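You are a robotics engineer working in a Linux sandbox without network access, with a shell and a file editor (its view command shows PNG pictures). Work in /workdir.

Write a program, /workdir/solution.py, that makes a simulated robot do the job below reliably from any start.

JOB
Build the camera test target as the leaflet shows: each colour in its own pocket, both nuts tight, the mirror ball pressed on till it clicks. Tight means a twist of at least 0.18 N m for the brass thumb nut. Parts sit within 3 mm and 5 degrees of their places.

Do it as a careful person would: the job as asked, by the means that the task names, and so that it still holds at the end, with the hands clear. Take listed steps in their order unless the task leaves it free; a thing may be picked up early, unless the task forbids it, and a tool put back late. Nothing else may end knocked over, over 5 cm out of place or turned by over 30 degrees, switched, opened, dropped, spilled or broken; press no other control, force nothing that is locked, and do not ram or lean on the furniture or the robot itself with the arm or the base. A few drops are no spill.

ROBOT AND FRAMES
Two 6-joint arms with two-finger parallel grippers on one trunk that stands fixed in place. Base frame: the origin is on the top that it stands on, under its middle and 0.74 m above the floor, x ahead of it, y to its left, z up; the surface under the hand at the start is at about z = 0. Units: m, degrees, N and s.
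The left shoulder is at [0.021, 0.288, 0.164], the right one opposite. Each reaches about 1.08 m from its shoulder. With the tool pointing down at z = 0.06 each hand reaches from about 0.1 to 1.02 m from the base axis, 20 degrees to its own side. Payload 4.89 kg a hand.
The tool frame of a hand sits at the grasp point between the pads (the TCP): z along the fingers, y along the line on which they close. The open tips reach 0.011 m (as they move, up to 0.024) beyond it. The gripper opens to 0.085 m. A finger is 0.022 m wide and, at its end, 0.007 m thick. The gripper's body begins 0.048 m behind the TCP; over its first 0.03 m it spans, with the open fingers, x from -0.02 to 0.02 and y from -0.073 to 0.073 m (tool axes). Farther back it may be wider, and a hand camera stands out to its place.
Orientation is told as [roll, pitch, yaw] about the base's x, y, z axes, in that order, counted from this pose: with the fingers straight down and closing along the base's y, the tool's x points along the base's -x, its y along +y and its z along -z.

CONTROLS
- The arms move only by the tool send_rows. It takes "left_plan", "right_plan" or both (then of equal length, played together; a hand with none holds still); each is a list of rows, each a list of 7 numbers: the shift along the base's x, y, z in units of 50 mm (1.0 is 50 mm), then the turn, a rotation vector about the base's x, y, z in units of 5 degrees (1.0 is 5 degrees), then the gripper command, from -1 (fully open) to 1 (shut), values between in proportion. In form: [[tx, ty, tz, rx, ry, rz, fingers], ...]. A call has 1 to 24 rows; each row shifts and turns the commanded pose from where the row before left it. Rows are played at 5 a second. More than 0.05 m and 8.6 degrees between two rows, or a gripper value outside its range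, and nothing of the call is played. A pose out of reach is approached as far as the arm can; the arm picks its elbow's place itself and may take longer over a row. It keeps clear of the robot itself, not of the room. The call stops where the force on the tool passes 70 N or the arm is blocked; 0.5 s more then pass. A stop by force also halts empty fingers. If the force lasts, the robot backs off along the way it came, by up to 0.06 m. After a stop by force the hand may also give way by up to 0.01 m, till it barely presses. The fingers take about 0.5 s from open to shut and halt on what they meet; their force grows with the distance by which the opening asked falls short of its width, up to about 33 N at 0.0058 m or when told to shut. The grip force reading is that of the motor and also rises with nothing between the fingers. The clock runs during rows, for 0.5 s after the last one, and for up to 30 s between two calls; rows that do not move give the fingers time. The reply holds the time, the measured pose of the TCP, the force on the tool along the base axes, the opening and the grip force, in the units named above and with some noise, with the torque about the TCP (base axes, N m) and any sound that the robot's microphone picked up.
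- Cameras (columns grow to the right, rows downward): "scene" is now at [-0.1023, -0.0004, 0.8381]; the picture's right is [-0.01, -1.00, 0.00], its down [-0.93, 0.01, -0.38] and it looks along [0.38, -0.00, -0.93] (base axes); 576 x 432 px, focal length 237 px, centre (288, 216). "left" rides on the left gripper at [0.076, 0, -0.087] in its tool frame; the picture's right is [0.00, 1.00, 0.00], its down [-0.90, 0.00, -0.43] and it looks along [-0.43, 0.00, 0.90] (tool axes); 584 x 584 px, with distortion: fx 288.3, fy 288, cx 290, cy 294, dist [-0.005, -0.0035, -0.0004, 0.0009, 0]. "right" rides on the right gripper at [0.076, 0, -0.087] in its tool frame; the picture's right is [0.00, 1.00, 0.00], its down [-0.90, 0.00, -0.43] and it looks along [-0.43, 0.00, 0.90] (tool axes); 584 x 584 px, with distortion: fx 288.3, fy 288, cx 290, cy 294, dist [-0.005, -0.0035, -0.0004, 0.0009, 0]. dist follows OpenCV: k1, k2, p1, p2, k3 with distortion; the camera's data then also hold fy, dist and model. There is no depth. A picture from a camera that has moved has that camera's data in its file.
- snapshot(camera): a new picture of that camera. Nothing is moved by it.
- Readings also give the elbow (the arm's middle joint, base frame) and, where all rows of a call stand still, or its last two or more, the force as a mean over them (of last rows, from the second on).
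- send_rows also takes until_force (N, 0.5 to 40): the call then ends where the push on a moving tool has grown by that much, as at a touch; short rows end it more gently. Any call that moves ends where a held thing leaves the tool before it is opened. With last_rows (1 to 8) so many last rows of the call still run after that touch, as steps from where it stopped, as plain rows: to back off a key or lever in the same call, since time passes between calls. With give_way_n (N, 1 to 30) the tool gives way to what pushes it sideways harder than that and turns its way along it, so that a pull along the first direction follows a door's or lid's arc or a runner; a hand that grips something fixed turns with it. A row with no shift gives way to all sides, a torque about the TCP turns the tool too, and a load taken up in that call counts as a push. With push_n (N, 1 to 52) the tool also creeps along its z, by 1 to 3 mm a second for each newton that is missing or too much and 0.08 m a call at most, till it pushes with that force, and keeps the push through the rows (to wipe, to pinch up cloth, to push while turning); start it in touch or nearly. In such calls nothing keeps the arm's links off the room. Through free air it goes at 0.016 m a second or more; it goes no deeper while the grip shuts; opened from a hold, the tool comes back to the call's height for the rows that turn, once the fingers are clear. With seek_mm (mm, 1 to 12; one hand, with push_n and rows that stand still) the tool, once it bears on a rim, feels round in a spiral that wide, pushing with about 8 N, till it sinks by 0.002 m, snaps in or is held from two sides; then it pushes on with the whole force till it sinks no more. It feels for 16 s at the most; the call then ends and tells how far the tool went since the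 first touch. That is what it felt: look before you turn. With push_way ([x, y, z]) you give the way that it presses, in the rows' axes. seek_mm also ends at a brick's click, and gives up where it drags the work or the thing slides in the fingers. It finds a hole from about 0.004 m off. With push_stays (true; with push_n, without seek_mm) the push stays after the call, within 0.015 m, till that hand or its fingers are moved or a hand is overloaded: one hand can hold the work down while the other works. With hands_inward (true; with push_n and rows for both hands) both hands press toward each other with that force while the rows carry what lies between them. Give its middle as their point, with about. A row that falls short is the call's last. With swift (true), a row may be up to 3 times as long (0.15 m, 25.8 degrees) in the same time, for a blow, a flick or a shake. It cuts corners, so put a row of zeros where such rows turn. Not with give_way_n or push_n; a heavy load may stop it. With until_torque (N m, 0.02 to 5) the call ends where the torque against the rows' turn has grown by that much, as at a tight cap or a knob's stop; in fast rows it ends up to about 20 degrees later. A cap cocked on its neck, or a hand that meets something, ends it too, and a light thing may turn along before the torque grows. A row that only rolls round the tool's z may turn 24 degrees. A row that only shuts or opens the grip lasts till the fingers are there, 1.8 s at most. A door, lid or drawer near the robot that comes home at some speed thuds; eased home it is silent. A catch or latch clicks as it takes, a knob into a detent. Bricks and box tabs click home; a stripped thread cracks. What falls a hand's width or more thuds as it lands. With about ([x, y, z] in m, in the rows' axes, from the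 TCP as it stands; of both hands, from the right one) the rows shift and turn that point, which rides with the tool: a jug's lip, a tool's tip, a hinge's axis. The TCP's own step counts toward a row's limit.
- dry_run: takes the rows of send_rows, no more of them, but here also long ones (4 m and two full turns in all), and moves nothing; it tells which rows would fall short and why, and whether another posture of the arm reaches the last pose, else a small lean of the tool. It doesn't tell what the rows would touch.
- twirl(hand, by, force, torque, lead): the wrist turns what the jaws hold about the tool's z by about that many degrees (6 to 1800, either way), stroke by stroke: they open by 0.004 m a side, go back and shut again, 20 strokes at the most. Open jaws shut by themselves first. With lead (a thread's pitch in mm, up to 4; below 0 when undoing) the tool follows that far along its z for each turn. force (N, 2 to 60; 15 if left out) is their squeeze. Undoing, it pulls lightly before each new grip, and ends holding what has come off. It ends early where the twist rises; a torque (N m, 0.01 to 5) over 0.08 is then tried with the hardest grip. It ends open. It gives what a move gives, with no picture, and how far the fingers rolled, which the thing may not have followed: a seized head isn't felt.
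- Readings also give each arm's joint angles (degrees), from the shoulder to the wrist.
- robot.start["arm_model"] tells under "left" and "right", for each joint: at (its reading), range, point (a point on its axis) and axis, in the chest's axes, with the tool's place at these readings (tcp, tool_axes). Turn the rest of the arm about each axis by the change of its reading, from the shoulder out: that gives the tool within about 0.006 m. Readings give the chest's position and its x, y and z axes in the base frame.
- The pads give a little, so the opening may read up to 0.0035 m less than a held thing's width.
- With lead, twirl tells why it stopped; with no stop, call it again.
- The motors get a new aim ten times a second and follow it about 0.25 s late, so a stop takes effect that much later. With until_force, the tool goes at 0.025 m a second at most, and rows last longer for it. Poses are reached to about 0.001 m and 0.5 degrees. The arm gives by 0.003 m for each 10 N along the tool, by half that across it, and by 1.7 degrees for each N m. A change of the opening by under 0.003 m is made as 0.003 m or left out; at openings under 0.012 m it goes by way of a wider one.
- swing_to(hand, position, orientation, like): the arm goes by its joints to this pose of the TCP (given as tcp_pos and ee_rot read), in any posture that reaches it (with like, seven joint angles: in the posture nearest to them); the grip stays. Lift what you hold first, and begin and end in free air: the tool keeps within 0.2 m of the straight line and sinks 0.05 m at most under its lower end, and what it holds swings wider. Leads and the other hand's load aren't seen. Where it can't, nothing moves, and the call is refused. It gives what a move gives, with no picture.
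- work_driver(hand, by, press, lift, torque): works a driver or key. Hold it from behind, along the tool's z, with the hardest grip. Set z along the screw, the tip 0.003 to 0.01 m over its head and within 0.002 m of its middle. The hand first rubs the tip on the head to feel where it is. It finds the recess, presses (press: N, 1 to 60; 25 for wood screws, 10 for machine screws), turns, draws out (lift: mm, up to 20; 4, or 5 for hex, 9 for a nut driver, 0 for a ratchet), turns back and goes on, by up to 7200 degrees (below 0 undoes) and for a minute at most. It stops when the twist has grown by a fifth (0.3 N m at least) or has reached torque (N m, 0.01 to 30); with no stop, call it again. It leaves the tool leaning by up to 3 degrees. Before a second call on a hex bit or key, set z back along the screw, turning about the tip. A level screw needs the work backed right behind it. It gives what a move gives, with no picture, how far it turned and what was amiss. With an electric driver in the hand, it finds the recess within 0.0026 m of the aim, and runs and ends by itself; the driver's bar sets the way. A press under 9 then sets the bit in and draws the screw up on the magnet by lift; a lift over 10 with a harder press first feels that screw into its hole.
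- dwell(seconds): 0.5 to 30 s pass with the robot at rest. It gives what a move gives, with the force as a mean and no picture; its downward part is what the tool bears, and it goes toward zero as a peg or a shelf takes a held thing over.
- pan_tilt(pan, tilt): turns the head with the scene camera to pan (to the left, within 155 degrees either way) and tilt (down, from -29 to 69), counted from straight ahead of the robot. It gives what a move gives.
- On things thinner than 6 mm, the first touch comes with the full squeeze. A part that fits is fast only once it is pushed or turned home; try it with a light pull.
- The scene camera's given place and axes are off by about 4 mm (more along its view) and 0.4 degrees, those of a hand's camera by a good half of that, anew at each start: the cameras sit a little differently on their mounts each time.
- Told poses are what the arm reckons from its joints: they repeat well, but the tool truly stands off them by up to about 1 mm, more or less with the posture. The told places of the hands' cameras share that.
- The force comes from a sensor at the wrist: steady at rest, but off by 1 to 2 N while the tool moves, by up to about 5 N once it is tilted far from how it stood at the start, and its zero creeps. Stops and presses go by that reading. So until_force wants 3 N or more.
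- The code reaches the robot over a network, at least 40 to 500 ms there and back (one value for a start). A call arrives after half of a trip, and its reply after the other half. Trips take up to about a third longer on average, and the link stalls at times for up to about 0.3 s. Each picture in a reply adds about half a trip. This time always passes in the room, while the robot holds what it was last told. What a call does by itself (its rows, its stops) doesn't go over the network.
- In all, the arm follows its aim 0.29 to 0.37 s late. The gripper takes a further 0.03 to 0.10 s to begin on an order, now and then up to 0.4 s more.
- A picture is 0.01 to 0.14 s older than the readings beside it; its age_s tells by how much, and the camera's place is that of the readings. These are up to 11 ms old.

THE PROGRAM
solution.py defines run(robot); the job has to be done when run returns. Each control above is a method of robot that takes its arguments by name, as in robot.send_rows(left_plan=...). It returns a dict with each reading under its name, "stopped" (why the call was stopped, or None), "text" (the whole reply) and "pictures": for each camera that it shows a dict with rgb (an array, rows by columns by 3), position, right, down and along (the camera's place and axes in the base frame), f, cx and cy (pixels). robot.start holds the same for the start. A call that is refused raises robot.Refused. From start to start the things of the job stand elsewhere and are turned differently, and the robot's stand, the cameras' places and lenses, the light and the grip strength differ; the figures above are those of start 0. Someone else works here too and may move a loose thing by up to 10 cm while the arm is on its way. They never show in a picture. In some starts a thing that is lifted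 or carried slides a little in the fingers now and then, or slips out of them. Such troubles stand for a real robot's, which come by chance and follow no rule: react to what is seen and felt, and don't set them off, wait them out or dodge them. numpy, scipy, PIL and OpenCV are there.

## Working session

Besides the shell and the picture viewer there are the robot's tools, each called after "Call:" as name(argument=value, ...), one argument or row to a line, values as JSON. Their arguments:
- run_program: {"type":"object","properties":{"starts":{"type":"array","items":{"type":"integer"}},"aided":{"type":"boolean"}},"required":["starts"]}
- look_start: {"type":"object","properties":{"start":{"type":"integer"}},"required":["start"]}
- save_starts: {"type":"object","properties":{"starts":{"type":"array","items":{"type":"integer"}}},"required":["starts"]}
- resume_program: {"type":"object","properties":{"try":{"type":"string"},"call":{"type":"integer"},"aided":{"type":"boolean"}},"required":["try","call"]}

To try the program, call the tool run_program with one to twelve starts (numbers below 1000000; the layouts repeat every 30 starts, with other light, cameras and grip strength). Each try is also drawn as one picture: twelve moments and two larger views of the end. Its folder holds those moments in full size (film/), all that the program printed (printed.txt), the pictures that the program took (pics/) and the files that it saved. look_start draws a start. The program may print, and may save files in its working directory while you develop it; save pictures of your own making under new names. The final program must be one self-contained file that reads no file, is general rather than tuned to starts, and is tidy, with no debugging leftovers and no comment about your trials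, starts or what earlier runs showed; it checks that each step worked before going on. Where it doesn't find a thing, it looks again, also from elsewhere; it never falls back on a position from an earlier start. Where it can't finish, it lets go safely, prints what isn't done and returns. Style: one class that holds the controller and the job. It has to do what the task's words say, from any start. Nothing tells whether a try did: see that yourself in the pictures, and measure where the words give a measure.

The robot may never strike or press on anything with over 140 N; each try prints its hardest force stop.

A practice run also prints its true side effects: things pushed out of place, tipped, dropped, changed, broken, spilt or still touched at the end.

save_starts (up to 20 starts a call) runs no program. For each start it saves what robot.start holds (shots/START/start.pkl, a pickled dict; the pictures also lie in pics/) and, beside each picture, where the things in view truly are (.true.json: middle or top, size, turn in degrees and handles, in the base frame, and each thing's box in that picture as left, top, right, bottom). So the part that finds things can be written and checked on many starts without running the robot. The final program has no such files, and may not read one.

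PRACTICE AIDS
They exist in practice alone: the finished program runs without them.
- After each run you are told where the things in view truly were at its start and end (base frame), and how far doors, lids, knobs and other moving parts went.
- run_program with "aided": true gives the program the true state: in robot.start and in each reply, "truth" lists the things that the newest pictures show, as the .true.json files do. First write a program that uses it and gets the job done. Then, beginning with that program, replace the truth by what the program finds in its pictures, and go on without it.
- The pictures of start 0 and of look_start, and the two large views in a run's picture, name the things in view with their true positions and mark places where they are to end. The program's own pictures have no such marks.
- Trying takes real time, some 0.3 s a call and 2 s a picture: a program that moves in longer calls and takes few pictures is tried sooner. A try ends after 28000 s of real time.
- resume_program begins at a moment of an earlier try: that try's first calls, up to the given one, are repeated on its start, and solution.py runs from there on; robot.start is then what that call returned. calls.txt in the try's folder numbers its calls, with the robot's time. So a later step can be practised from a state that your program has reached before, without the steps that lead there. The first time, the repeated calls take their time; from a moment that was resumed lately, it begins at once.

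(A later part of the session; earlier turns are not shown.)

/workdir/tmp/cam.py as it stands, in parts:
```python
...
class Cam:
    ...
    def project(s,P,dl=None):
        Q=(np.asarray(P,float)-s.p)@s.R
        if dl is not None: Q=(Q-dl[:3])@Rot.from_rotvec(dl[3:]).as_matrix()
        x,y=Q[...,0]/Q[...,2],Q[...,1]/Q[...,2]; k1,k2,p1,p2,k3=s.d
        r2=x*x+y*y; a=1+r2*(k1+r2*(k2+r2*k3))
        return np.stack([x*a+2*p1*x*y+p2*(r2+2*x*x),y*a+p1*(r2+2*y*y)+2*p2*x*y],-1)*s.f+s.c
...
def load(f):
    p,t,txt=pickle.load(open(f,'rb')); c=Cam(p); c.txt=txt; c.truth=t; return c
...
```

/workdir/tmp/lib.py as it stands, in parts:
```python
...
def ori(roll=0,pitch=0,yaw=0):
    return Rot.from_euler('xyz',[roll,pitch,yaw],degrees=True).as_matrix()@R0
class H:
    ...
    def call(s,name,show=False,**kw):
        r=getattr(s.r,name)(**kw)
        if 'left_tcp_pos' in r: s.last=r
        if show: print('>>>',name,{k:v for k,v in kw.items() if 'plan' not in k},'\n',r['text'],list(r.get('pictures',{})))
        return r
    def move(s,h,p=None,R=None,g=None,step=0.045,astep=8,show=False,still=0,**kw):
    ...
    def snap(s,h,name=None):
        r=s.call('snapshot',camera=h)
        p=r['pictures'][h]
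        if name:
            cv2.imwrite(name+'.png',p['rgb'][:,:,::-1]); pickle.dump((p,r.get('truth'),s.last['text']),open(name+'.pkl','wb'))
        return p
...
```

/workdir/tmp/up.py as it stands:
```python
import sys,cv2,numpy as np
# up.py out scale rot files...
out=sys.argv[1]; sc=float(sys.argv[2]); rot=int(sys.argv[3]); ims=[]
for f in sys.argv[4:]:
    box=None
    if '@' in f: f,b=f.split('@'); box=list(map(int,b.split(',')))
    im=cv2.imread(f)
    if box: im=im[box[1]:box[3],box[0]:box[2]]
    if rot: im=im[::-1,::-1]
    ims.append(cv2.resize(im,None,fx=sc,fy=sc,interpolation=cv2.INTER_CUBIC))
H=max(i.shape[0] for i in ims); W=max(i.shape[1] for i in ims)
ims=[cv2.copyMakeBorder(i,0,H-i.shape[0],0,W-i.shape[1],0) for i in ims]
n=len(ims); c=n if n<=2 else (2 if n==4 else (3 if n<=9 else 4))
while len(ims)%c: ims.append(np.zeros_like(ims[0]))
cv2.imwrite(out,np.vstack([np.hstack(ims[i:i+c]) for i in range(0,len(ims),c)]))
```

View /workdir/tmp/a.png

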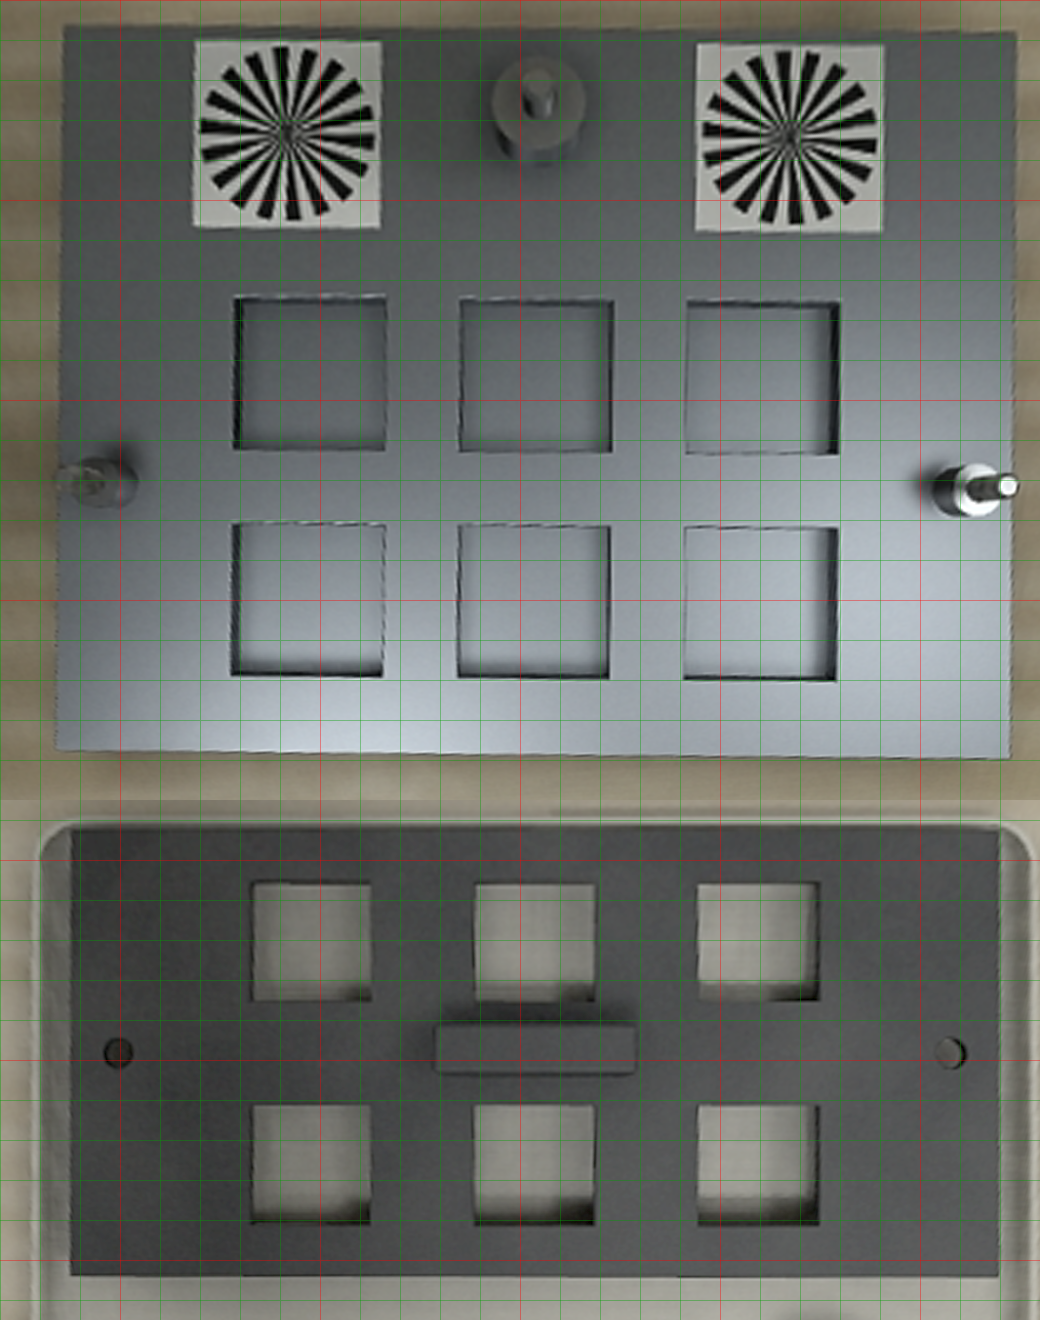

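```bash
cd /workdir/tmp; cat > ba.py <<'E'
from cam import *
from scipy.optimize import least_squares
from scipy.ndimage import map_coordinates, gaussian_filter1d
def seg(a,b,n,m=0.12):
    a,b=np.array(a,float),np.array(b,float); t=np.linspace(m,1-m,n)[:,None]
    return np.hstack([a+(b-a)*t,np.tile((b-a)/np.linalg.norm(b-a),(n,1))])
def rect(cx,cy,z,w,h,n,m=0.12):
    c=[(cx-w/2,cy-h/2,z),(cx+w/2,cy-h/2,z),(cx+w/2,cy+h/2,z),(cx-w/2,cy+h/2,z)]
    return np.vstack([seg(c[i],c[(i+1)%4],n,m) for i in range(4)])
def circ(cx,cy,z,r,n):
    a=np.arange(n)*2*np.pi/n
    return np.stack([cx+r*np.cos(a),cy+r*np.sin(a),z+0*a,-np.sin(a),np.cos(a),0*a],1)
def place(E,x,y,yaw):
    R=Rot.from_euler('z',yaw).as_matrix(); return np.hstack([E[:,:3]@R.T+[x,y,0],E[:,3:]@R.T])
def measure(c,E,dl,r):
    q=c.project(E[:,:3],dl); t=c.project(E[:,:3]+1e-4*E[:,3:],dl)-q; t/=np.linalg.norm(t,axis=1)[:,None]; n=np.stack([-t[:,1],t[:,0]],1)
    s=np.arange(-r-1,r+1.01,.25); w=np.arange(-2,3)
    X=(q[:,None,None]+s[None,:,None,None]*n[:,None,None]+w[None,None,:,None]*t[:,None,None]).astype(np.float32)
    im=cv2.GaussianBlur(c.rgb.astype(np.float32),(0,0),.7)
    pr=np.stack([map_coordinates(im[...,k],[X[...,1],X[...,0]],order=1,mode='nearest') for k in range(3)],-1).mean(2)
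    g=np.linalg.norm(gaussian_filter1d(pr,1.5,axis=1,order=1),axis=-1)*4
    k=np.argmax((g*np.exp(-.5*(s/r)**2))[:,4:-4],1)+4; i=np.arange(len(q))
    for _ in range(2): k=np.clip(k+(g[i,np.minimum(k+1,len(s)-1)]>g[i,k])-(g[i,k-1]>g[i,k]).astype(int),1,len(s)-2)
    a,b,d=g[i,k-1],g[i,k],g[i,k+1]; off=s[k]+.25*np.clip((a-d)/(2*(a-2*b+d)-1e-9),-1,1)
    ok=(b>3)&(q[:,0]>8)&(q[:,0]<576)&(q[:,1]>8)&((q[:,1]<335)|((q[:,1]<480)&(abs(q[:,0]-285)<85)))&(((E[:,:3]-c.p)@c.R)[:,2]>.02)
    return q+n*off[:,None],n,ok
def draw(c,E,dl,sc=3):
    im=cv2.resize(np.clip((c.rgb/255.)**.7*255,0,255).astype(np.uint8),None,fx=sc,fy=sc,interpolation=cv2.INTER_CUBIC)
    for p in c.project(E[:,:3],dl):
        if np.all(np.abs(p)<2000): cv2.circle(im,(int(round((p[0]+.5)*sc-.5)),int(round((p[1]+.5)*sc-.5))),1,(255,0,0),-1)
    return im[:,:,::-1]
def adjust(cams,model,x0,names,radii=(12,8,5,3,2,1.5,1.5),dl0=np.zeros(6),fixcam=False):
    x=np.r_[dl0,x0,np.zeros(3*len(cams))]; m=len(x0)
    for it,r in enumerate(radii):
        E=model(x[6:6+m]); sh=lambda x,i:np.r_[x[6+m+3*i:9+m+3*i],0,0,0]
        M=[measure(c,E+sh(x,i),x[:6],r) for i,c in enumerate(cams)]
        def res(x):
            E=model(x[6:6+m])
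            return np.concatenate([((c.project((E+sh(x,i))[ok,:3],x[:6])-q[ok])*n[ok]).sum(1) for i,(c,(q,n,ok)) in enumerate(zip(cams,M))]+[x[6+m:]/.0003]*4+[(x[6:6+m]-x0)/(.0001 if it<2 else .02)*(np.arange(m)>2),(x[:6]-dl0)/(1e-5 if fixcam else 1)])
        s=least_squares(res,x,loss='soft_l1',f_scale=r/6,x_scale=.001,max_nfev=15); x=s.x
    print('cam mm',(x[:3]*1e3).round(2),'deg',np.degrees(x[3:6]).round(3),'med',np.median(abs(s.fun)).round(3))
    print({k:round(v*1e3,2) for k,v in zip(names,x[6:6+m])}); print((x[6+m:].reshape(-1,3)*1e3).round(2).tolist())
    return x
if __name__=='__main__':
    D='../runs/007_start0/'
    cams=[load(D+f'b{k}.pkl') for k in range(11)]
    def model(p):
        x,y,yaw,z,pw,pu,pv,v0,su,sv,sw=p
        E=[rect(0,0,z,.236,.18,30,.03)]+[rect(i*pu,v0+j*pv,z,pw,pw,5) for i in(-1,0,1) for j in(-.5,.5)]+[rect(i*su,sv,z,sw,sw,12) for i in(-1,1)]
        return place(np.vstack(E),x,y,yaw)
    x=adjust(cams,model,np.array([.23,.019,np.radians(-93.4),.016,.038,.056,.056,-.024,.062,.064,.046]),'x y yaw z pw pu pv v0 su sv sw'.split())
    np.save('x_base.npy',x)
    cams=[load(D+f'm{k}.pkl') for k in range(6)]
    def model(p):
        x,y,yaw,z,pw,pu,pv,hu,hr=p
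        E=[rect(0,0,z,.232,.112,30,.03)]+[rect(i*pu,j*pv,z,pw,pw,5) for i in(-1,0,1) for j in(-.5,.5)]+[circ(i*hu,0,z,hr,16) for i in(-1,1)]
        return place(np.vstack(E),x,y,yaw)
    y=adjust(cams,model,np.array([.298,.315,np.radians(-90),.018,.03,.056,.056,.104,.0037]),'x y yaw z pw pu pv hu hr'.split(),dl0=x[:6],fixcam=True,radii=(5,3,2,1.5,1.5))
    np.save('x_mask.npy',y)
E
time python3 ba.py
```

```text
cam mm [ 2.91 -1.37 -1.73] deg [-0.036  0.115 -0.032] med 0.196
{'x': np.float64(230.0), 'y': np.float64(18.21), 'yaw': np.float64(-1631.31), 'z': np.float64(17.25), 'pw': np.float64(38.05), 'pu': np.float64(55.98), 'pv': np.float64(55.96), 'v0': np.float64(-24.32), 'su': np.float64(62.18), 'sv': np.float64(63.09), 'sw': np.float64(46.27)}
[[-0.1, 0.04, -0.1], [0.05, 0.04, 0.15], [-0.03, 0.13, -0.11], [0.01, -0.14, 0.12], [0.22, 0.12, 0.14], [-0.03, -0.02, -0.03], [-0.04, -0.13, -0.16], [0.01, 0.07, -0.21], [-0.16, -0.22, -0.05], [0.14, -0.03, 0.17], [0.02, 0.0, 0.14]]
cam mm [ 2.91 -1.37 -1.73] deg [-0.036  0.115 -0.032] med 0.306
{'x': np.float64(297.77), 'y': np.float64(314.5), 'yaw': np.float64(-1571.0), 'z': np.float64(19.44), 'pw': np.float64(29.72), 'pu': np.float64(55.74), 'pv': np.float64(56.09), 'hu': np.float64(104.02), 'hr': np.float64(3.79)}
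[[0.05, 0.1, -0.04], [-0.11, 0.08, -0.03], [0.11, -0.03, 0.25], [-0.0, -1.63, 0.13], [0.05, -0.89, -0.0], [-0.95, 0.14, -0.25]]
real	0m6.448s
user	0m11.432s
sys	0m0.160s
```

```bash
cd /workdir/tmp; cat > t2.py <<'E'
from ba import *
D='../runs/007_start0/'
x=np.load('x_base.npy'); dl=x[:6]; y=np.load('x_mask.npy')
def crop(c,E,ctr,half=45,sc=6):
    im=draw(c,E,dl,sc); q=(c.project(ctr,dl)*sc).astype(int); h=half*sc
    im=cv2.copyMakeBorder(im,h,h,h,h,0); return im[q[1]:q[1]+2*h,q[0]:q[0]+2*h][::-1,::-1]
z=x[9]
E=[circ(s*.104,-.024,zz,r,24) for s in(-1,1) for zz,r in((z,.006),(z+.010,.006),(z+.010,.003),(z+.024,.002))]+[circ(0,.063,zz,r,24) for zz,r in((z,.011),(z+.010,.011),(z+.01,.004),(z+.02,.003))]+[rect(0,.004,z-.007,.038,.038,12,0),rect(-.056,.004,z-.007,.038,.038,12,0),rect(0,0,0,.236,.18,80,0)]
E=place(np.vstack(E),*x[6:9]); P=lambda u,v,w:place(np.array([[u,v,w,0,0,0]]),*x[6:9])[0,:3]
a=[crop(load(D+'b4.pkl'),E,P(-.104,-.024,.028),60,4),crop(load(D+'b10.pkl'),E,P(0,.063,.028),40,6),crop(load(D+'b4.pkl'),E,P(-.056,.004,.014),60,4)]
E=[rect(0,0,y[9]+.016,.046,.012,10,0),rect(0,0,y[9],.046,.012,10,0),rect(0,0,y[9]-.003,.232,.112,60,0),circ(-.104,0,y[9],.00375,20),circ(.104,0,y[9],.00375,20)]
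E=place(np.vstack(E),*y[6:9])
E=np.vstack([E]+[circ(.196,.3195,zz,r,24) for zz,r in((.0204,.013),(.0104,.013),(.0204,.003),(.0044,.007))]+[circ(.192,.2445,zz,r,24) for zz,r in((.0044,.01),(.0464,.02))])
b=[crop(load(D+'m3.pkl'),E,[.298,.315,.025],60,4),crop(load(D+'m4.pkl'),E,[.196,.32,.015],30,8),crop(load(D+'m4.pkl'),E,[.192,.245,.035],60,4)]
cv2.imwrite('a.png',np.vstack([np.hstack(a),np.hstack(b)]))
E
python3 t2.py
```

```text
(no output)
```

View /workdir/tmp/a.png

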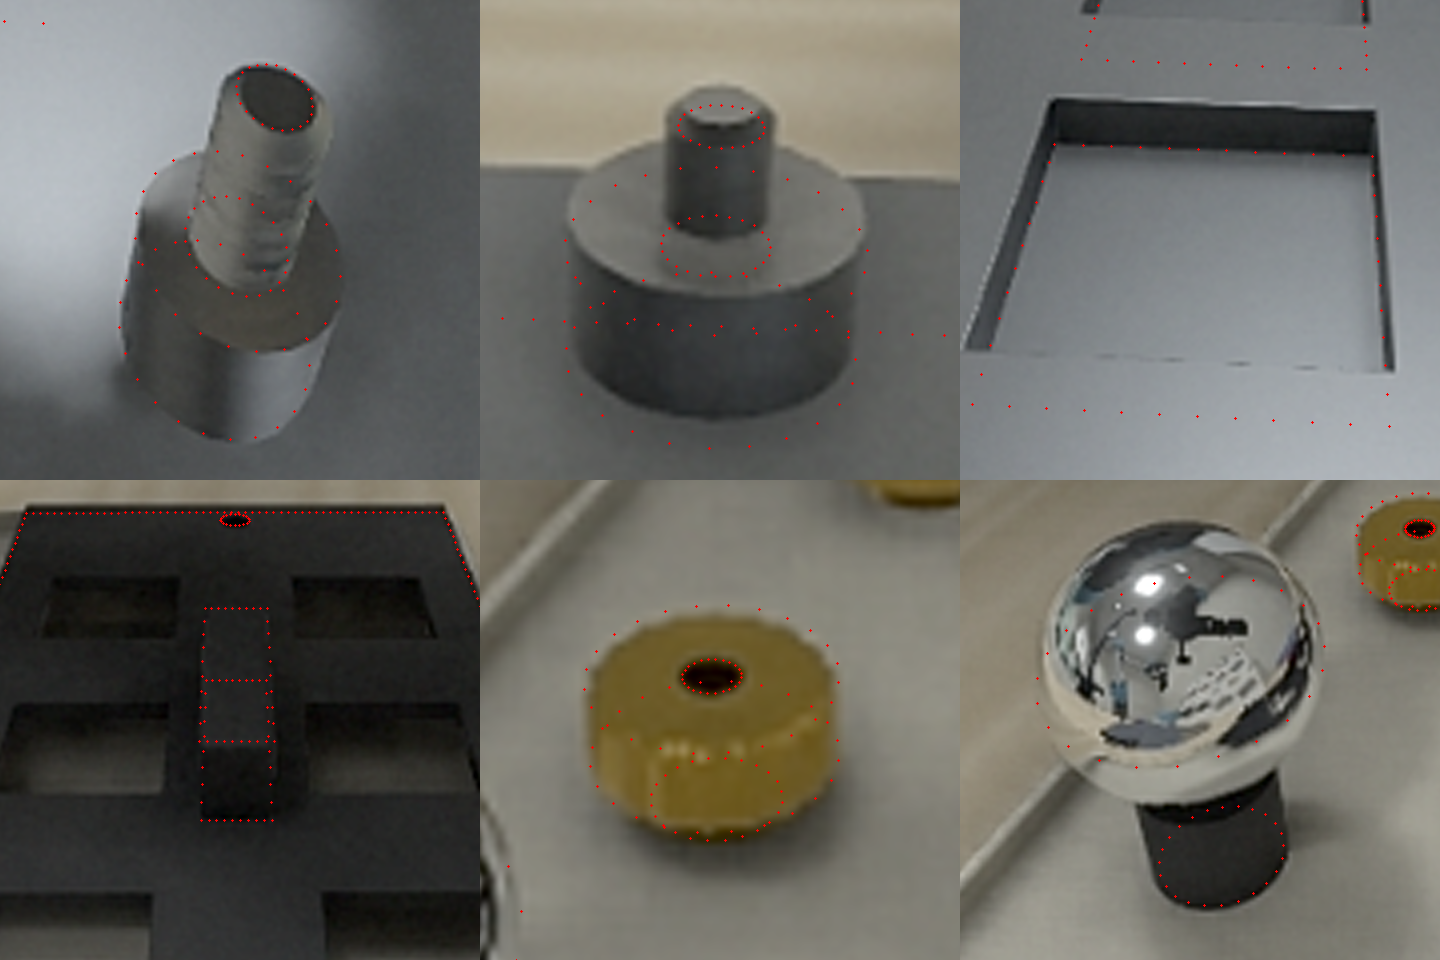

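```bash
cd /workdir/tmp; cat > t3.py <<'E'
from ba import *
D='../runs/007_start0/'
x=np.load('x_base.npy'); dl=x[:6]; z=x[9]
def crop(c,E,ctr,half=45,sc=6):
    im=draw(c,E,dl,sc); q=(c.project(ctr,dl)*sc).astype(int); h=half*sc
    im=cv2.copyMakeBorder(im,h,h,h,h,0); return im[q[1]:q[1]+2*h,q[0]:q[0]+2*h][::-1,::-1]
cams=[load(D+f'b{k}.pkl') for k in (0,2,3,4,5,7,10)]
def model(p):
    a,b,c,u,v,h,r,h2,r2=p
    return place(np.vstack([circ(u,v,z+h,r,40),circ(u,v,z+h2,r2,12)]),*x[6:9])
y=adjust(cams,model,np.array([0,0,0,0,.066,.010,.011,.019,.003]),'a b c u v h r h2 r2'.split(),dl0=dl,fixcam=True,radii=(2,2,2,2,1.5,1.5))
P=lambda u,v,w:place(np.array([[u,v,w,0,0,0]]),*x[6:9])[0,:3]
E=model(y[6:15])
a=[crop(c,E,P(0,.066,.028),40,5) for c in cams[3:]]
ims=[]
for s in range(0,4):
    p=pickle.load(open(f'../shots/{s}/start.pkl','rb'))['pictures']['right']
    ims.append(cv2.resize(np.clip((p['rgb'][330:463,90:223]/255.)**.55*255,0,255).astype(np.uint8),(400,400),interpolation=cv2.INTER_CUBIC)[:,:,::-1])
cv2.imwrite('a.png',np.vstack([np.hstack(a),np.hstack(ims)]))
E
python3 t3.py
```

```text
cam mm [ 2.91 -1.37 -1.73] deg [-0.036  0.115 -0.032] med 0.124
{'a': np.float64(-1975381.21), 'b': np.float64(-1722390.95), 'c': np.float64(-288529.32), 'u': np.float64(-0.07), 'v': np.float64(65.84), 'h': np.float64(11.25), 'r': np.float64(10.96), 'h2': np.float64(19.0), 'r2': np.float64(3.87)}
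[[-0.1, -0.01, -0.04], [-0.03, 0.05, -0.02], [0.0, -0.08, 0.04], [0.13, 0.0, 0.09], [0.07, 0.05, -0.03], [-0.03, -0.01, -0.02], [0.0, -0.02, 0.0]]
```

View /workdir/tmp/a.png

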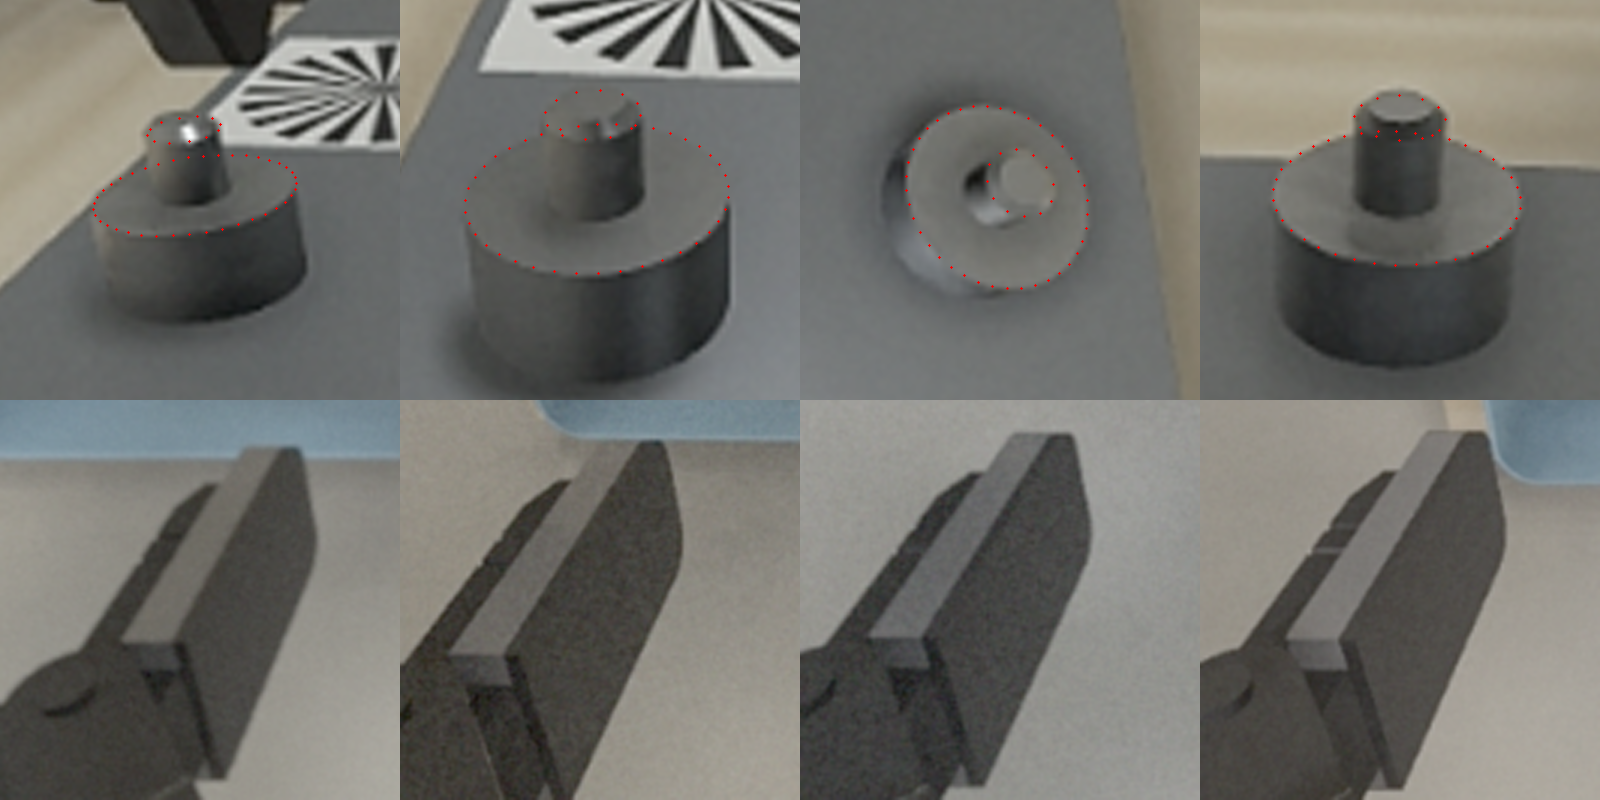

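```bash
cd /workdir
cd tmp; cat > t4.py <<'E'
from cam import *
ims=[]
for s in range(30):
    d=pickle.load(open(f'../shots/{s}/start.pkl','rb'))
    T=[t for n in('scene','left','right') for t in json.load(open(f'../shots/{s}/pics/000_{n}.true.json'))['things'] if 'leaflet' in t['name']][0]
    a=np.radians(T['yaw']); U=np.array([np.cos(a),np.sin(a),0]); V=np.array([-np.sin(a),np.cos(a),0]); o=np.array(T['centre']); o[2]=0; o=o-V*.0935
    u,w=np.meshgrid(np.linspace(.09,.22,130),np.linspace(.12,.02,100))
    P=o+u[...,None]*U+w[...,None]*(V*.454+np.array([0,0,.891]))
    row=[]
    for n in ('scene','left'):
        c=Cam(d['pictures'][n]); q=c.project(P).astype(np.float32); row.append(cv2.remap(c.rgb,q[...,0],q[...,1],cv2.INTER_CUBIC))
    ims.append(np.hstack(row))
cv2.imwrite('a.png',np.vstack([np.hstack(ims[k:k+5]) for k in range(0,30,5)])[:,:,::-1])
E
python3 t4.py
```

```text
(no output)
```

View /workdir/tmp/a.png

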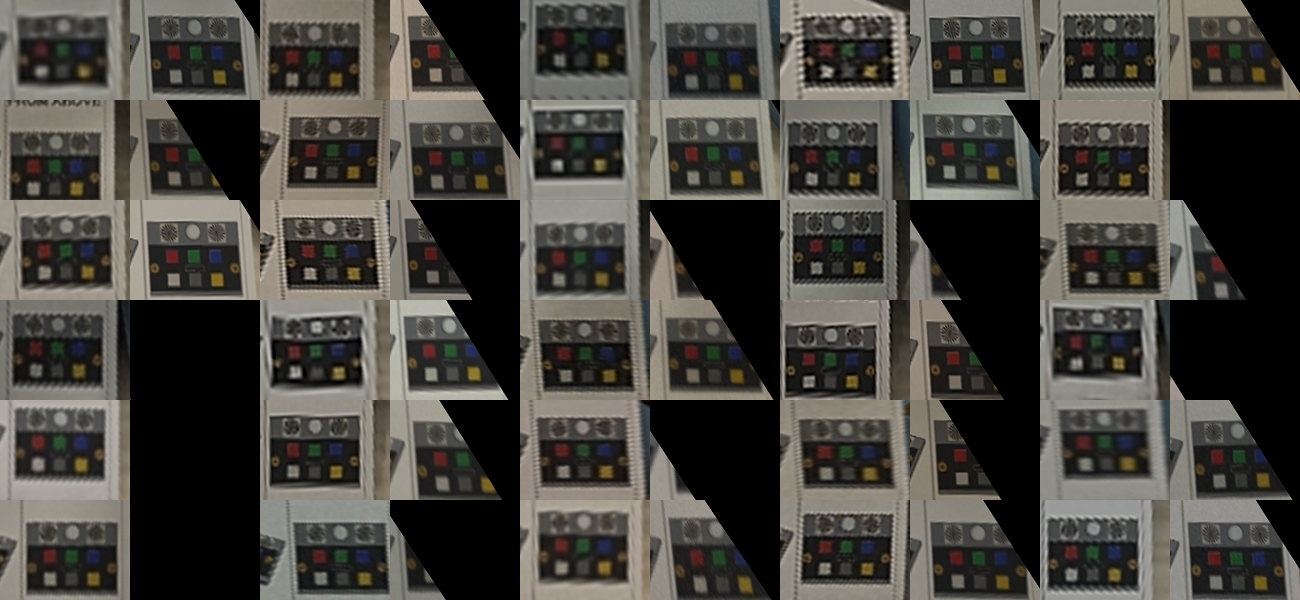

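```bash
cd /workdir; cat >> tmp/lib.py <<'E'
def st(h,hand,tag=''):
    r=h.last; ex=[l for l in r['text'].split('\n') if not l.startswith(('left_','right_','chest','time_s','head pan','left joints','right joints'))]
    print(tag,'t',r['time_s'],r[hand+'_tcp_pos'],r[hand+'_ee_rot'],'F',r[hand+'_contact_force'],'T',r[hand+'_torque'],'gap',r[hand+'_finger_gap'],r[hand+'_gripper_force'],ex)
def G(gap): return float(np.clip(1-2*gap/0.085,-1,1))
def PL(u,v,z):
    a=-1.63131; return np.array([.23+u*np.cos(a)-v*np.sin(a),.01821+u*np.sin(a)+v*np.cos(a),z])
def tr(h,hand,*names):
    t=h.r.snapshot(camera=hand).get('truth') or []
    print('   truth',[(x['name'],x['centre'],x['yaw'],x['tilt'],x['foot_top_z']) for x in t if any(n in x['name'] for n in names)])
E
cat tmp/lib.py > solution.py; cat >> solution.py <<'E'
def run(robot):
    h=H(robot); by=np.degrees(-1.63131)
    h.move('left',[0.40,0.33,0.33])
    h.move('right',[0.33,-0.2,0.2]); a='right'
    R=ori(0,0,by+90)
    h.move(a,PL(0.1,0.02,0.1),R); st(h,a,'arrive')
    for i in range(3):
        h.move(a,PL(0.1,0.02,0.1),R,still=1); st(h,a,'corr')
    print(PL(0.1,0.02,0.1),by+90)
    for g in (0.07,0.05,0.036,0.026,0.012,0):
        h.move(a,g=G(g)); st(h,a,f'gap{g}'); h.snap(a,f'gap{int(g*1000)}')
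    h.move(a,PL(0.1,0.02,0.05),R)
    h.move(a,PL(0.1,0.02,0.03),R,step=0.002,until_force=4); st(h,a,'touch')
    h.call('dwell',seconds=0.5); st(h,a,'dwell')
    h.move(a,still=2); st(h,a,'still')
    h.move(a,PL(0.1,0.02,0.1),R,g=G(0.05)); st(h,a,'up')
    for name,p,yaw,lean,u,v in (('red',[.225,-.289],2,30,-.056,.004),('green',[.311,-.347],-1,0,0,.004),('blue',[.233,-.194],-1,0,.056,.004),('white',[.318,-.258],-29,0,-.056,-.052),('grey',[.231,-.346],-1,35,0,-.052),('yellow',[.313,-.195],-1,0,.056,-.052)):
        R=ori(0,lean,yaw); back=-R[:,2]; low=0.0236*np.cos(np.radians(lean))+0.009*np.sin(np.radians(lean))
        tip=np.array(p+[0.013+low])+R@[0,0,0.0]; tip[:2]+=back[:2]*0.016
        h.move(a,tip+[0,0,0.06],R,g=G(0.05)); st(h,a,name+' over')
        h.move(a,tip,R,until_force=5); st(h,a,'down')
        h.move(a,g=1); st(h,a,'grip')
        h.move(a,tip+[0,0,0.06],R); st(h,a,'lift'); h.snap(a,name+'_held')
        R2=ori(0,lean,by+90); off=Rot.from_euler('z',by+90-yaw,degrees=True).apply(tip-np.array(p+[0.004]))
        h.move(a,PL(u,v,0.06)+off,R2)
        h.move(a,PL(u,v,0.03)+off,R2,still=1); st(h,a,'hover'); h.snap(a,name+'_hover'); print('   want',(PL(u,v,0.009)+off).round(4))
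        h.move(a,PL(u,v,0.004)+off,R2,until_force=5); st(h,a,'insert')
        h.move(a,g=G(0.043)); st(h,a,'open')
        h.move(a,PL(u,v,0.07)+off,R2); tr(h,a,name)
E
```

```text
(no output)
```

Call:
run_program(
  starts=[0],
  aided=true,
)

```text
start 0: the program ran to its end; ended at 131 s after 95 calls; force stops 0; side effects: none; picture: runs/008_start0/film.png
truly, at the start (base frame, m): target base middle [0.23, 0.019, 0.02], turned -93.0 degrees; red block middle [0.225, -0.289, 0.013], turned 92.0 degrees; green block middle [0.311, -0.347, 0.013], turned -91.0 degrees; blue block middle [0.233, -0.194, 0.013], turned -91.0 degrees; white block middle [0.318, -0.258, 0.013], turned 151.0 degrees; grey block middle [0.231, -0.346, 0.013], turned -91.0 degrees; yellow block middle [0.313, -0.195, 0.013], turned -91.0 degrees; window mask middle [0.298, 0.315, 0.025], turned -90.0 degrees; brass thumb nut middle [0.196, 0.39, 0.012], turned -90.0 degrees; brass thumb nut middle [0.196, 0.32, 0.012], turned -90.0 degrees; mirror ball middle [0.192, 0.245, 0.035], turned -90.0 degrees; target leaflet middle [0.518, 0.042, 0.133], turned -95.0 degrees; yellow t-shirt middle [0.518, -0.371, 0.036], its own corners (two of the hem, then the upper outer ends) [[0.439, -0.375, 0.005], [0.511, -0.367, 0.005], [0.567, -0.469, 0.005], [0.463, -0.294, 0.005]], the middle of its top edge [0.602, -0.394, 0.009], 20% lying open; blue washing tub middle [0.515, -0.38, 0.043], turned -90.0 degrees; block tray middle [0.272, -0.27, 0.006], turned -91.0 degrees
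truly, at the end (base frame, m): target base middle [0.23, 0.019, 0.02], turned -93.0 degrees; red block middle [0.237, 0.074, 0.019], turned 86.0 degrees; green block middle [0.233, 0.018, 0.019], turned -94.0 degrees; blue block middle [0.231, -0.038, 0.019], turned -93.0 degrees; white block middle [0.181, 0.077, 0.019], turned 177.0 degrees; grey block middle [0.178, 0.022, 0.019], turned -93.0 degrees; yellow block middle [0.175, -0.034, 0.019], turned -93.0 degrees; window mask middle [0.298, 0.315, 0.025], turned -90.0 degrees; brass thumb nut middle [0.196, 0.39, 0.012], turned -90.0 degrees; mirror ball middle [0.192, 0.245, 0.035], turned -90.0 degrees; block tray middle [0.272, -0.27, 0.006], turned -91.0 degrees; target leaflet middle [0.518, 0.042, 0.133], turned -95.0 degrees; mask tray middle [0.26, 0.315, 0.008], turned -90.0 degrees; folded blue t-shirt middle [0.535, 0.485, 0.031], turned -89.0 degrees; folded red t-shirt middle [0.545, 0.489, 0.01], turned -91.0 degrees
405, -0.3464, 0.0978] [0.3, 35.1, -0.9] F [-2.1, 0.6, -1.2] T [-0.13, -0.15, -0.01] gap 0.05 0.0 []
down t 102.0 [0.2403, -0.3466, 0.0375] [0.1, 35.2, -0.9] F [-1.5, 0.0, -0.8] T [-0.03, -0.11, -0.01] gap 0.05 0.0 []
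grip t 103.9 [0.2403, -0.3466, 0.0372] [0.2, 35.1, -0.9] F [-1.5, -0.2, -0.3] T [0.0, -0.13, -0.04] gap 0.036 32.6 []
lift t 105.2 [0.24, -0.346, 0.0971] [-0.4, 35.0, -1.3] F [-1.9, 0.2, -1.0] T [-0.05, -0.2, -0.04] gap 0.036 32.8 []
hover t 109.4 [0.1874, 0.0207, 0.0635] [0.1, 35.0, -3.3] F [-2.2, -0.5, -1.0] T [-0.01, -0.25, -0.08] gap 0.036 32.5 []
   want [0.1873 0.0208 0.0425]
stopped stopped in row 1 (right hand): the force on the tool changed by as much as was asked; the commanded pose now lies on the row's line, as far along as the tool got
insert t 111.6 [0.1876, 0.021, 0.0432] [0.2, 35.0, -3.3] F [-1.2, -0.7, 0.6] T [0.09, -0.21, -0.12] gap 0.036 32.8 ["stopped in row 1 (right hand): the force on the tool changed by as much as was asked; the commanded pose now lies on the row's line, as far along as the tool got"]
open t 112.9 [0.1874, 0.021, 0.0431] [0.2, 35.0, -3.3] F [-2.0, -0.9, -0.4] T [0.07, -0.23, -0.11] gap 0.0427 0.0 []
   truth [('grey block', [0.178, 0.022, 0.019], -93.0, 0, [0.01, 0.028])]
yellow over t 116.4 [0.3133, -0.1944, 0.0969] [0.4, 0.4, -1.2] F [-0.1, 0.5, 0.2] T [-0.1, -0.03, 0.0] gap 0.05 0.1 []
down t 119.6 [0.313, -0.195, 0.0367] [-0.4, -0.1, -0.7] F [0.1, 1.2, 0.3] T [-0.16, 0.01, 0.01] gap 0.05 0.0 []
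grip t 121.1 [0.313, -0.195, 0.0369] [-0.4, -0.1, -0.7] F [-0.3, 0.9, 0.2] T [-0.14, -0.02, 0.01] gap 0.036 33.3 []
lift t 122.3 [0.3131, -0.195, 0.0962] [0.1, -0.1, -1.2] F [0.3, 0.6, -0.6] T [-0.1, 0.03, -0.03] gap 0.036 33.2 []
hover t 125.7 [0.175, -0.0342, 0.0628] [0.0, 0.3, -3.8] F [-0.1, 0.8, 0.0] T [-0.11, -0.03, -0.01] gap 0.036 32.5 []
   want [ 0.1747 -0.0345  0.0416]
stopped stopped in row 1 (right hand): the force on the tool changed by as much as was asked; the commanded pose now lies on the row's line, as far along as the tool got
insert t 127.8 [0.1749, -0.0343, 0.043] [0.4, -0.1, -3.3] F [0.0, 0.0, 1.0] T [-0.02, -0.02, 0.02] gap 0.036 32.8 ["stopped in row 1 (right hand): the force on the tool changed by as much as was asked; the commanded pose now lies on the row's line, as far along as the tool got"]
open t 129.1 [0.1749, -0.0343, 0.043] [0.4, -0.1, -3.3] F [-0.1, 0.0, 0.3] T [-0.02, -0.03, 0.02] gap 0.0427 0.2 []
   truth [('yellow block', [0.175, -0.034, 0.019], -93.0, 0, [0.01, 0.028])]
```

```bash
cd /workdir; D=runs/008_start0; cut -c1-135 $D/printed.txt | grep -v "^stopped" | head -34;  python3 tmp/up.py tmp/a.png 0.85 1 $D/gap0.png $D/gap26.png $D/red_held.png $D/green_hover.png $D/grey_hover.png $D/yellow_hover.png
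```

```text
arrive t 5.7 [0.2442, -0.082, 0.1002] [0.0, 0.1, -3.4] F [1.2, 0.3, 0.0] T [-0.04, 0.15, 0.01] gap 0.0851 0.1 []
corr t 6.9 [0.2443, -0.0832, 0.1] [0.1, 0.1, -3.4] F [0.7, 0.1, 0.3] T [0.0, 0.09, 0.01] gap 0.0851 0.0 []
corr t 8.1 [0.2433, -0.0835, 0.0999] [0.1, 0.1, -3.4] F [0.9, -0.3, 0.3] T [0.05, 0.12, 0.0] gap 0.0851 0.1 []
corr t 9.3 [0.2444, -0.0821, 0.1001] [0.1, 0.1, -3.4] F [0.5, 0.2, 0.0] T [-0.03, 0.07, -0.01] gap 0.0851 0.1 []
[ 0.24391572 -0.0828165   0.1       ] -3.4671780774863237
gap0.07 t 10.6 [0.2443, -0.0822, 0.1001] [0.1, -0.4, -3.4] F [0.3, 0.0, 0.3] T [0.01, 0.05, -0.02] gap 0.07 0.0 []
gap0.05 t 12.1 [0.2443, -0.0822, 0.1001] [0.1, -0.4, -3.4] F [0.7, 0.3, 0.2] T [-0.02, 0.11, -0.01] gap 0.05 0.0 []
gap0.036 t 13.6 [0.2443, -0.0822, 0.1001] [0.1, -0.4, -3.4] F [0.5, 0.0, 0.1] T [0.0, 0.08, -0.01] gap 0.036 0.0 []
gap0.026 t 14.9 [0.2443, -0.0822, 0.1001] [0.1, -0.4, -3.4] F [0.3, 0.3, 0.3] T [-0.04, 0.05, -0.02] gap 0.0259 0.1 []
gap0.012 t 16.5 [0.2443, -0.0822, 0.1001] [0.1, -0.4, -3.4] F [0.4, 0.1, 0.1] T [0.0, 0.05, -0.01] gap 0.0119 0.1 []
gap0 t 18.0 [0.2443, -0.0822, 0.1001] [0.1, -0.4, -3.4] F [0.4, 0.3, 0.3] T [-0.03, 0.06, -0.02] gap 0.0 24.7 []
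touch t 21.7 [0.244, -0.0828, 0.0407] [0.0, 0.3, -3.5] F [-0.4, 0.6, 1.1] T [-0.12, -0.06, 0.01] gap 0.0 23.2 ["stopped in row 8 (right
dwell t 22.9 [0.244, -0.0828, 0.0407] [0.0, 0.3, -3.5] F [-0.2, 0.5, 0.9] T [-0.09, -0.03, 0.01] gap 0.0 23.3 []
still t 24.3 [0.244, -0.0828, 0.0407] [0.0, 0.3, -3.5] F [-0.3, 0.5, 0.9] T [-0.1, -0.05, 0.01] gap 0.0 23.5 []
up t 26.2 [0.2439, -0.0828, 0.1] [-0.4, -0.3, -3.5] F [0.5, 0.3, -0.4] T [-0.05, 0.07, -0.01] gap 0.0497 0.1 []
red over t 28.0 [0.2321, -0.2884, 0.0974] [0.5, 30.0, 1.8] F [-2.1, -0.5, -0.8] T [-0.02, -0.2, -0.06] gap 0.0497 0.0 []
down t 31.2 [0.2333, -0.2888, 0.0382] [-0.5, 30.2, 2.0] F [-1.5, -0.1, -0.6] T [-0.03, -0.15, -0.01] gap 0.0497 0.0 []
grip t 33.1 [0.2334, -0.2888, 0.0385] [-0.4, 30.1, 2.0] F [-1.5, -0.4, 0.4] T [0.0, -0.2, -0.02] gap 0.036 33.0 []
lift t 34.4 [0.2332, -0.289, 0.0978] [0.1, 30.1, 2.2] F [-1.6, -0.2, -1.2] T [0.01, -0.17, -0.04] gap 0.036 32.6 []
hover t 38.5 [0.2455, 0.0741, 0.0647] [0.3, 30.3, -3.1] F [-1.5, -0.1, 0.2] T [-0.04, -0.24, -0.03] gap 0.036 32.4 []
   want [0.2454 0.0734 0.0429]
insert t 40.8 [0.2462, 0.0736, 0.0445] [0.1, 29.9, -3.3] F [-1.8, -0.3, 0.8] T [0.01, -0.23, -0.05] gap 0.036 32.3 ["stopped in row 1 (
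open t 42.0 [0.2457, 0.0735, 0.0444] [0.2, 29.9, -3.3] F [-1.6, -0.2, -0.3] T [-0.01, -0.22, -0.04] gap 0.0427 0.1 []
   truth [('red block', [0.237, 0.074, 0.019], 86.0, 0, [0.01, 0.028]), ('folded red t-shirt', [0.545, 0.489, 0.01], -91.0, 0, [-0.002,
green over t 46.4 [0.311, -0.3465, 0.0967] [0.2, 0.5, -1.0] F [-0.1, 0.6, -0.1] T [-0.11, -0.01, 0.01] gap 0.05 0.1 []
down t 49.6 [0.3113, -0.3469, 0.0367] [-0.1, 0.0, -1.0] F [0.2, 0.4, 0.9] T [-0.06, 0.03, 0.03] gap 0.05 0.1 []
grip t 51.5 [0.3114, -0.347, 0.0369] [-0.1, 0.0, -1.0] F [0.0, 0.3, 0.9] T [-0.05, 0.04, 0.02] gap 0.036 32.2 []
lift t 52.7 [0.3104, -0.3468, 0.0963] [-0.1, -0.3, -1.0] F [0.1, 0.3, -0.3] T [-0.04, 0.02, -0.01] gap 0.036 32.3 []
hover t 56.9 [0.2345, 0.0176, 0.0629] [0.4, -0.3, -3.5] F [0.1, 0.1, -0.2] T [-0.04, 0.02, 0.02] gap 0.036 33.1 []
   want [0.234  0.018  0.0416]
insert t 59.1 [0.2336, 0.0181, 0.0431] [0.0, -0.1, -3.5] F [0.8, 0.5, 0.9] T [-0.09, 0.08, 0.04] gap 0.036 32.5 ["stopped in row 1 (rig
open t 60.3 [0.2336, 0.0181, 0.043] [0.0, -0.1, -3.5] F [0.5, 0.6, 0.3] T [-0.09, 0.05, 0.04] gap 0.0427 0.1 []
   truth [('green block', [0.233, 0.018, 0.019], -94.0, 0, [0.01, 0.028])]
blue over t 63.7 [0.2326, -0.194, 0.0964] [-0.1, 0.1, -0.9] F [0.3, 0.9, 0.7] T [-0.15, 0.04, 0.01] gap 0.05 0.0 []
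```

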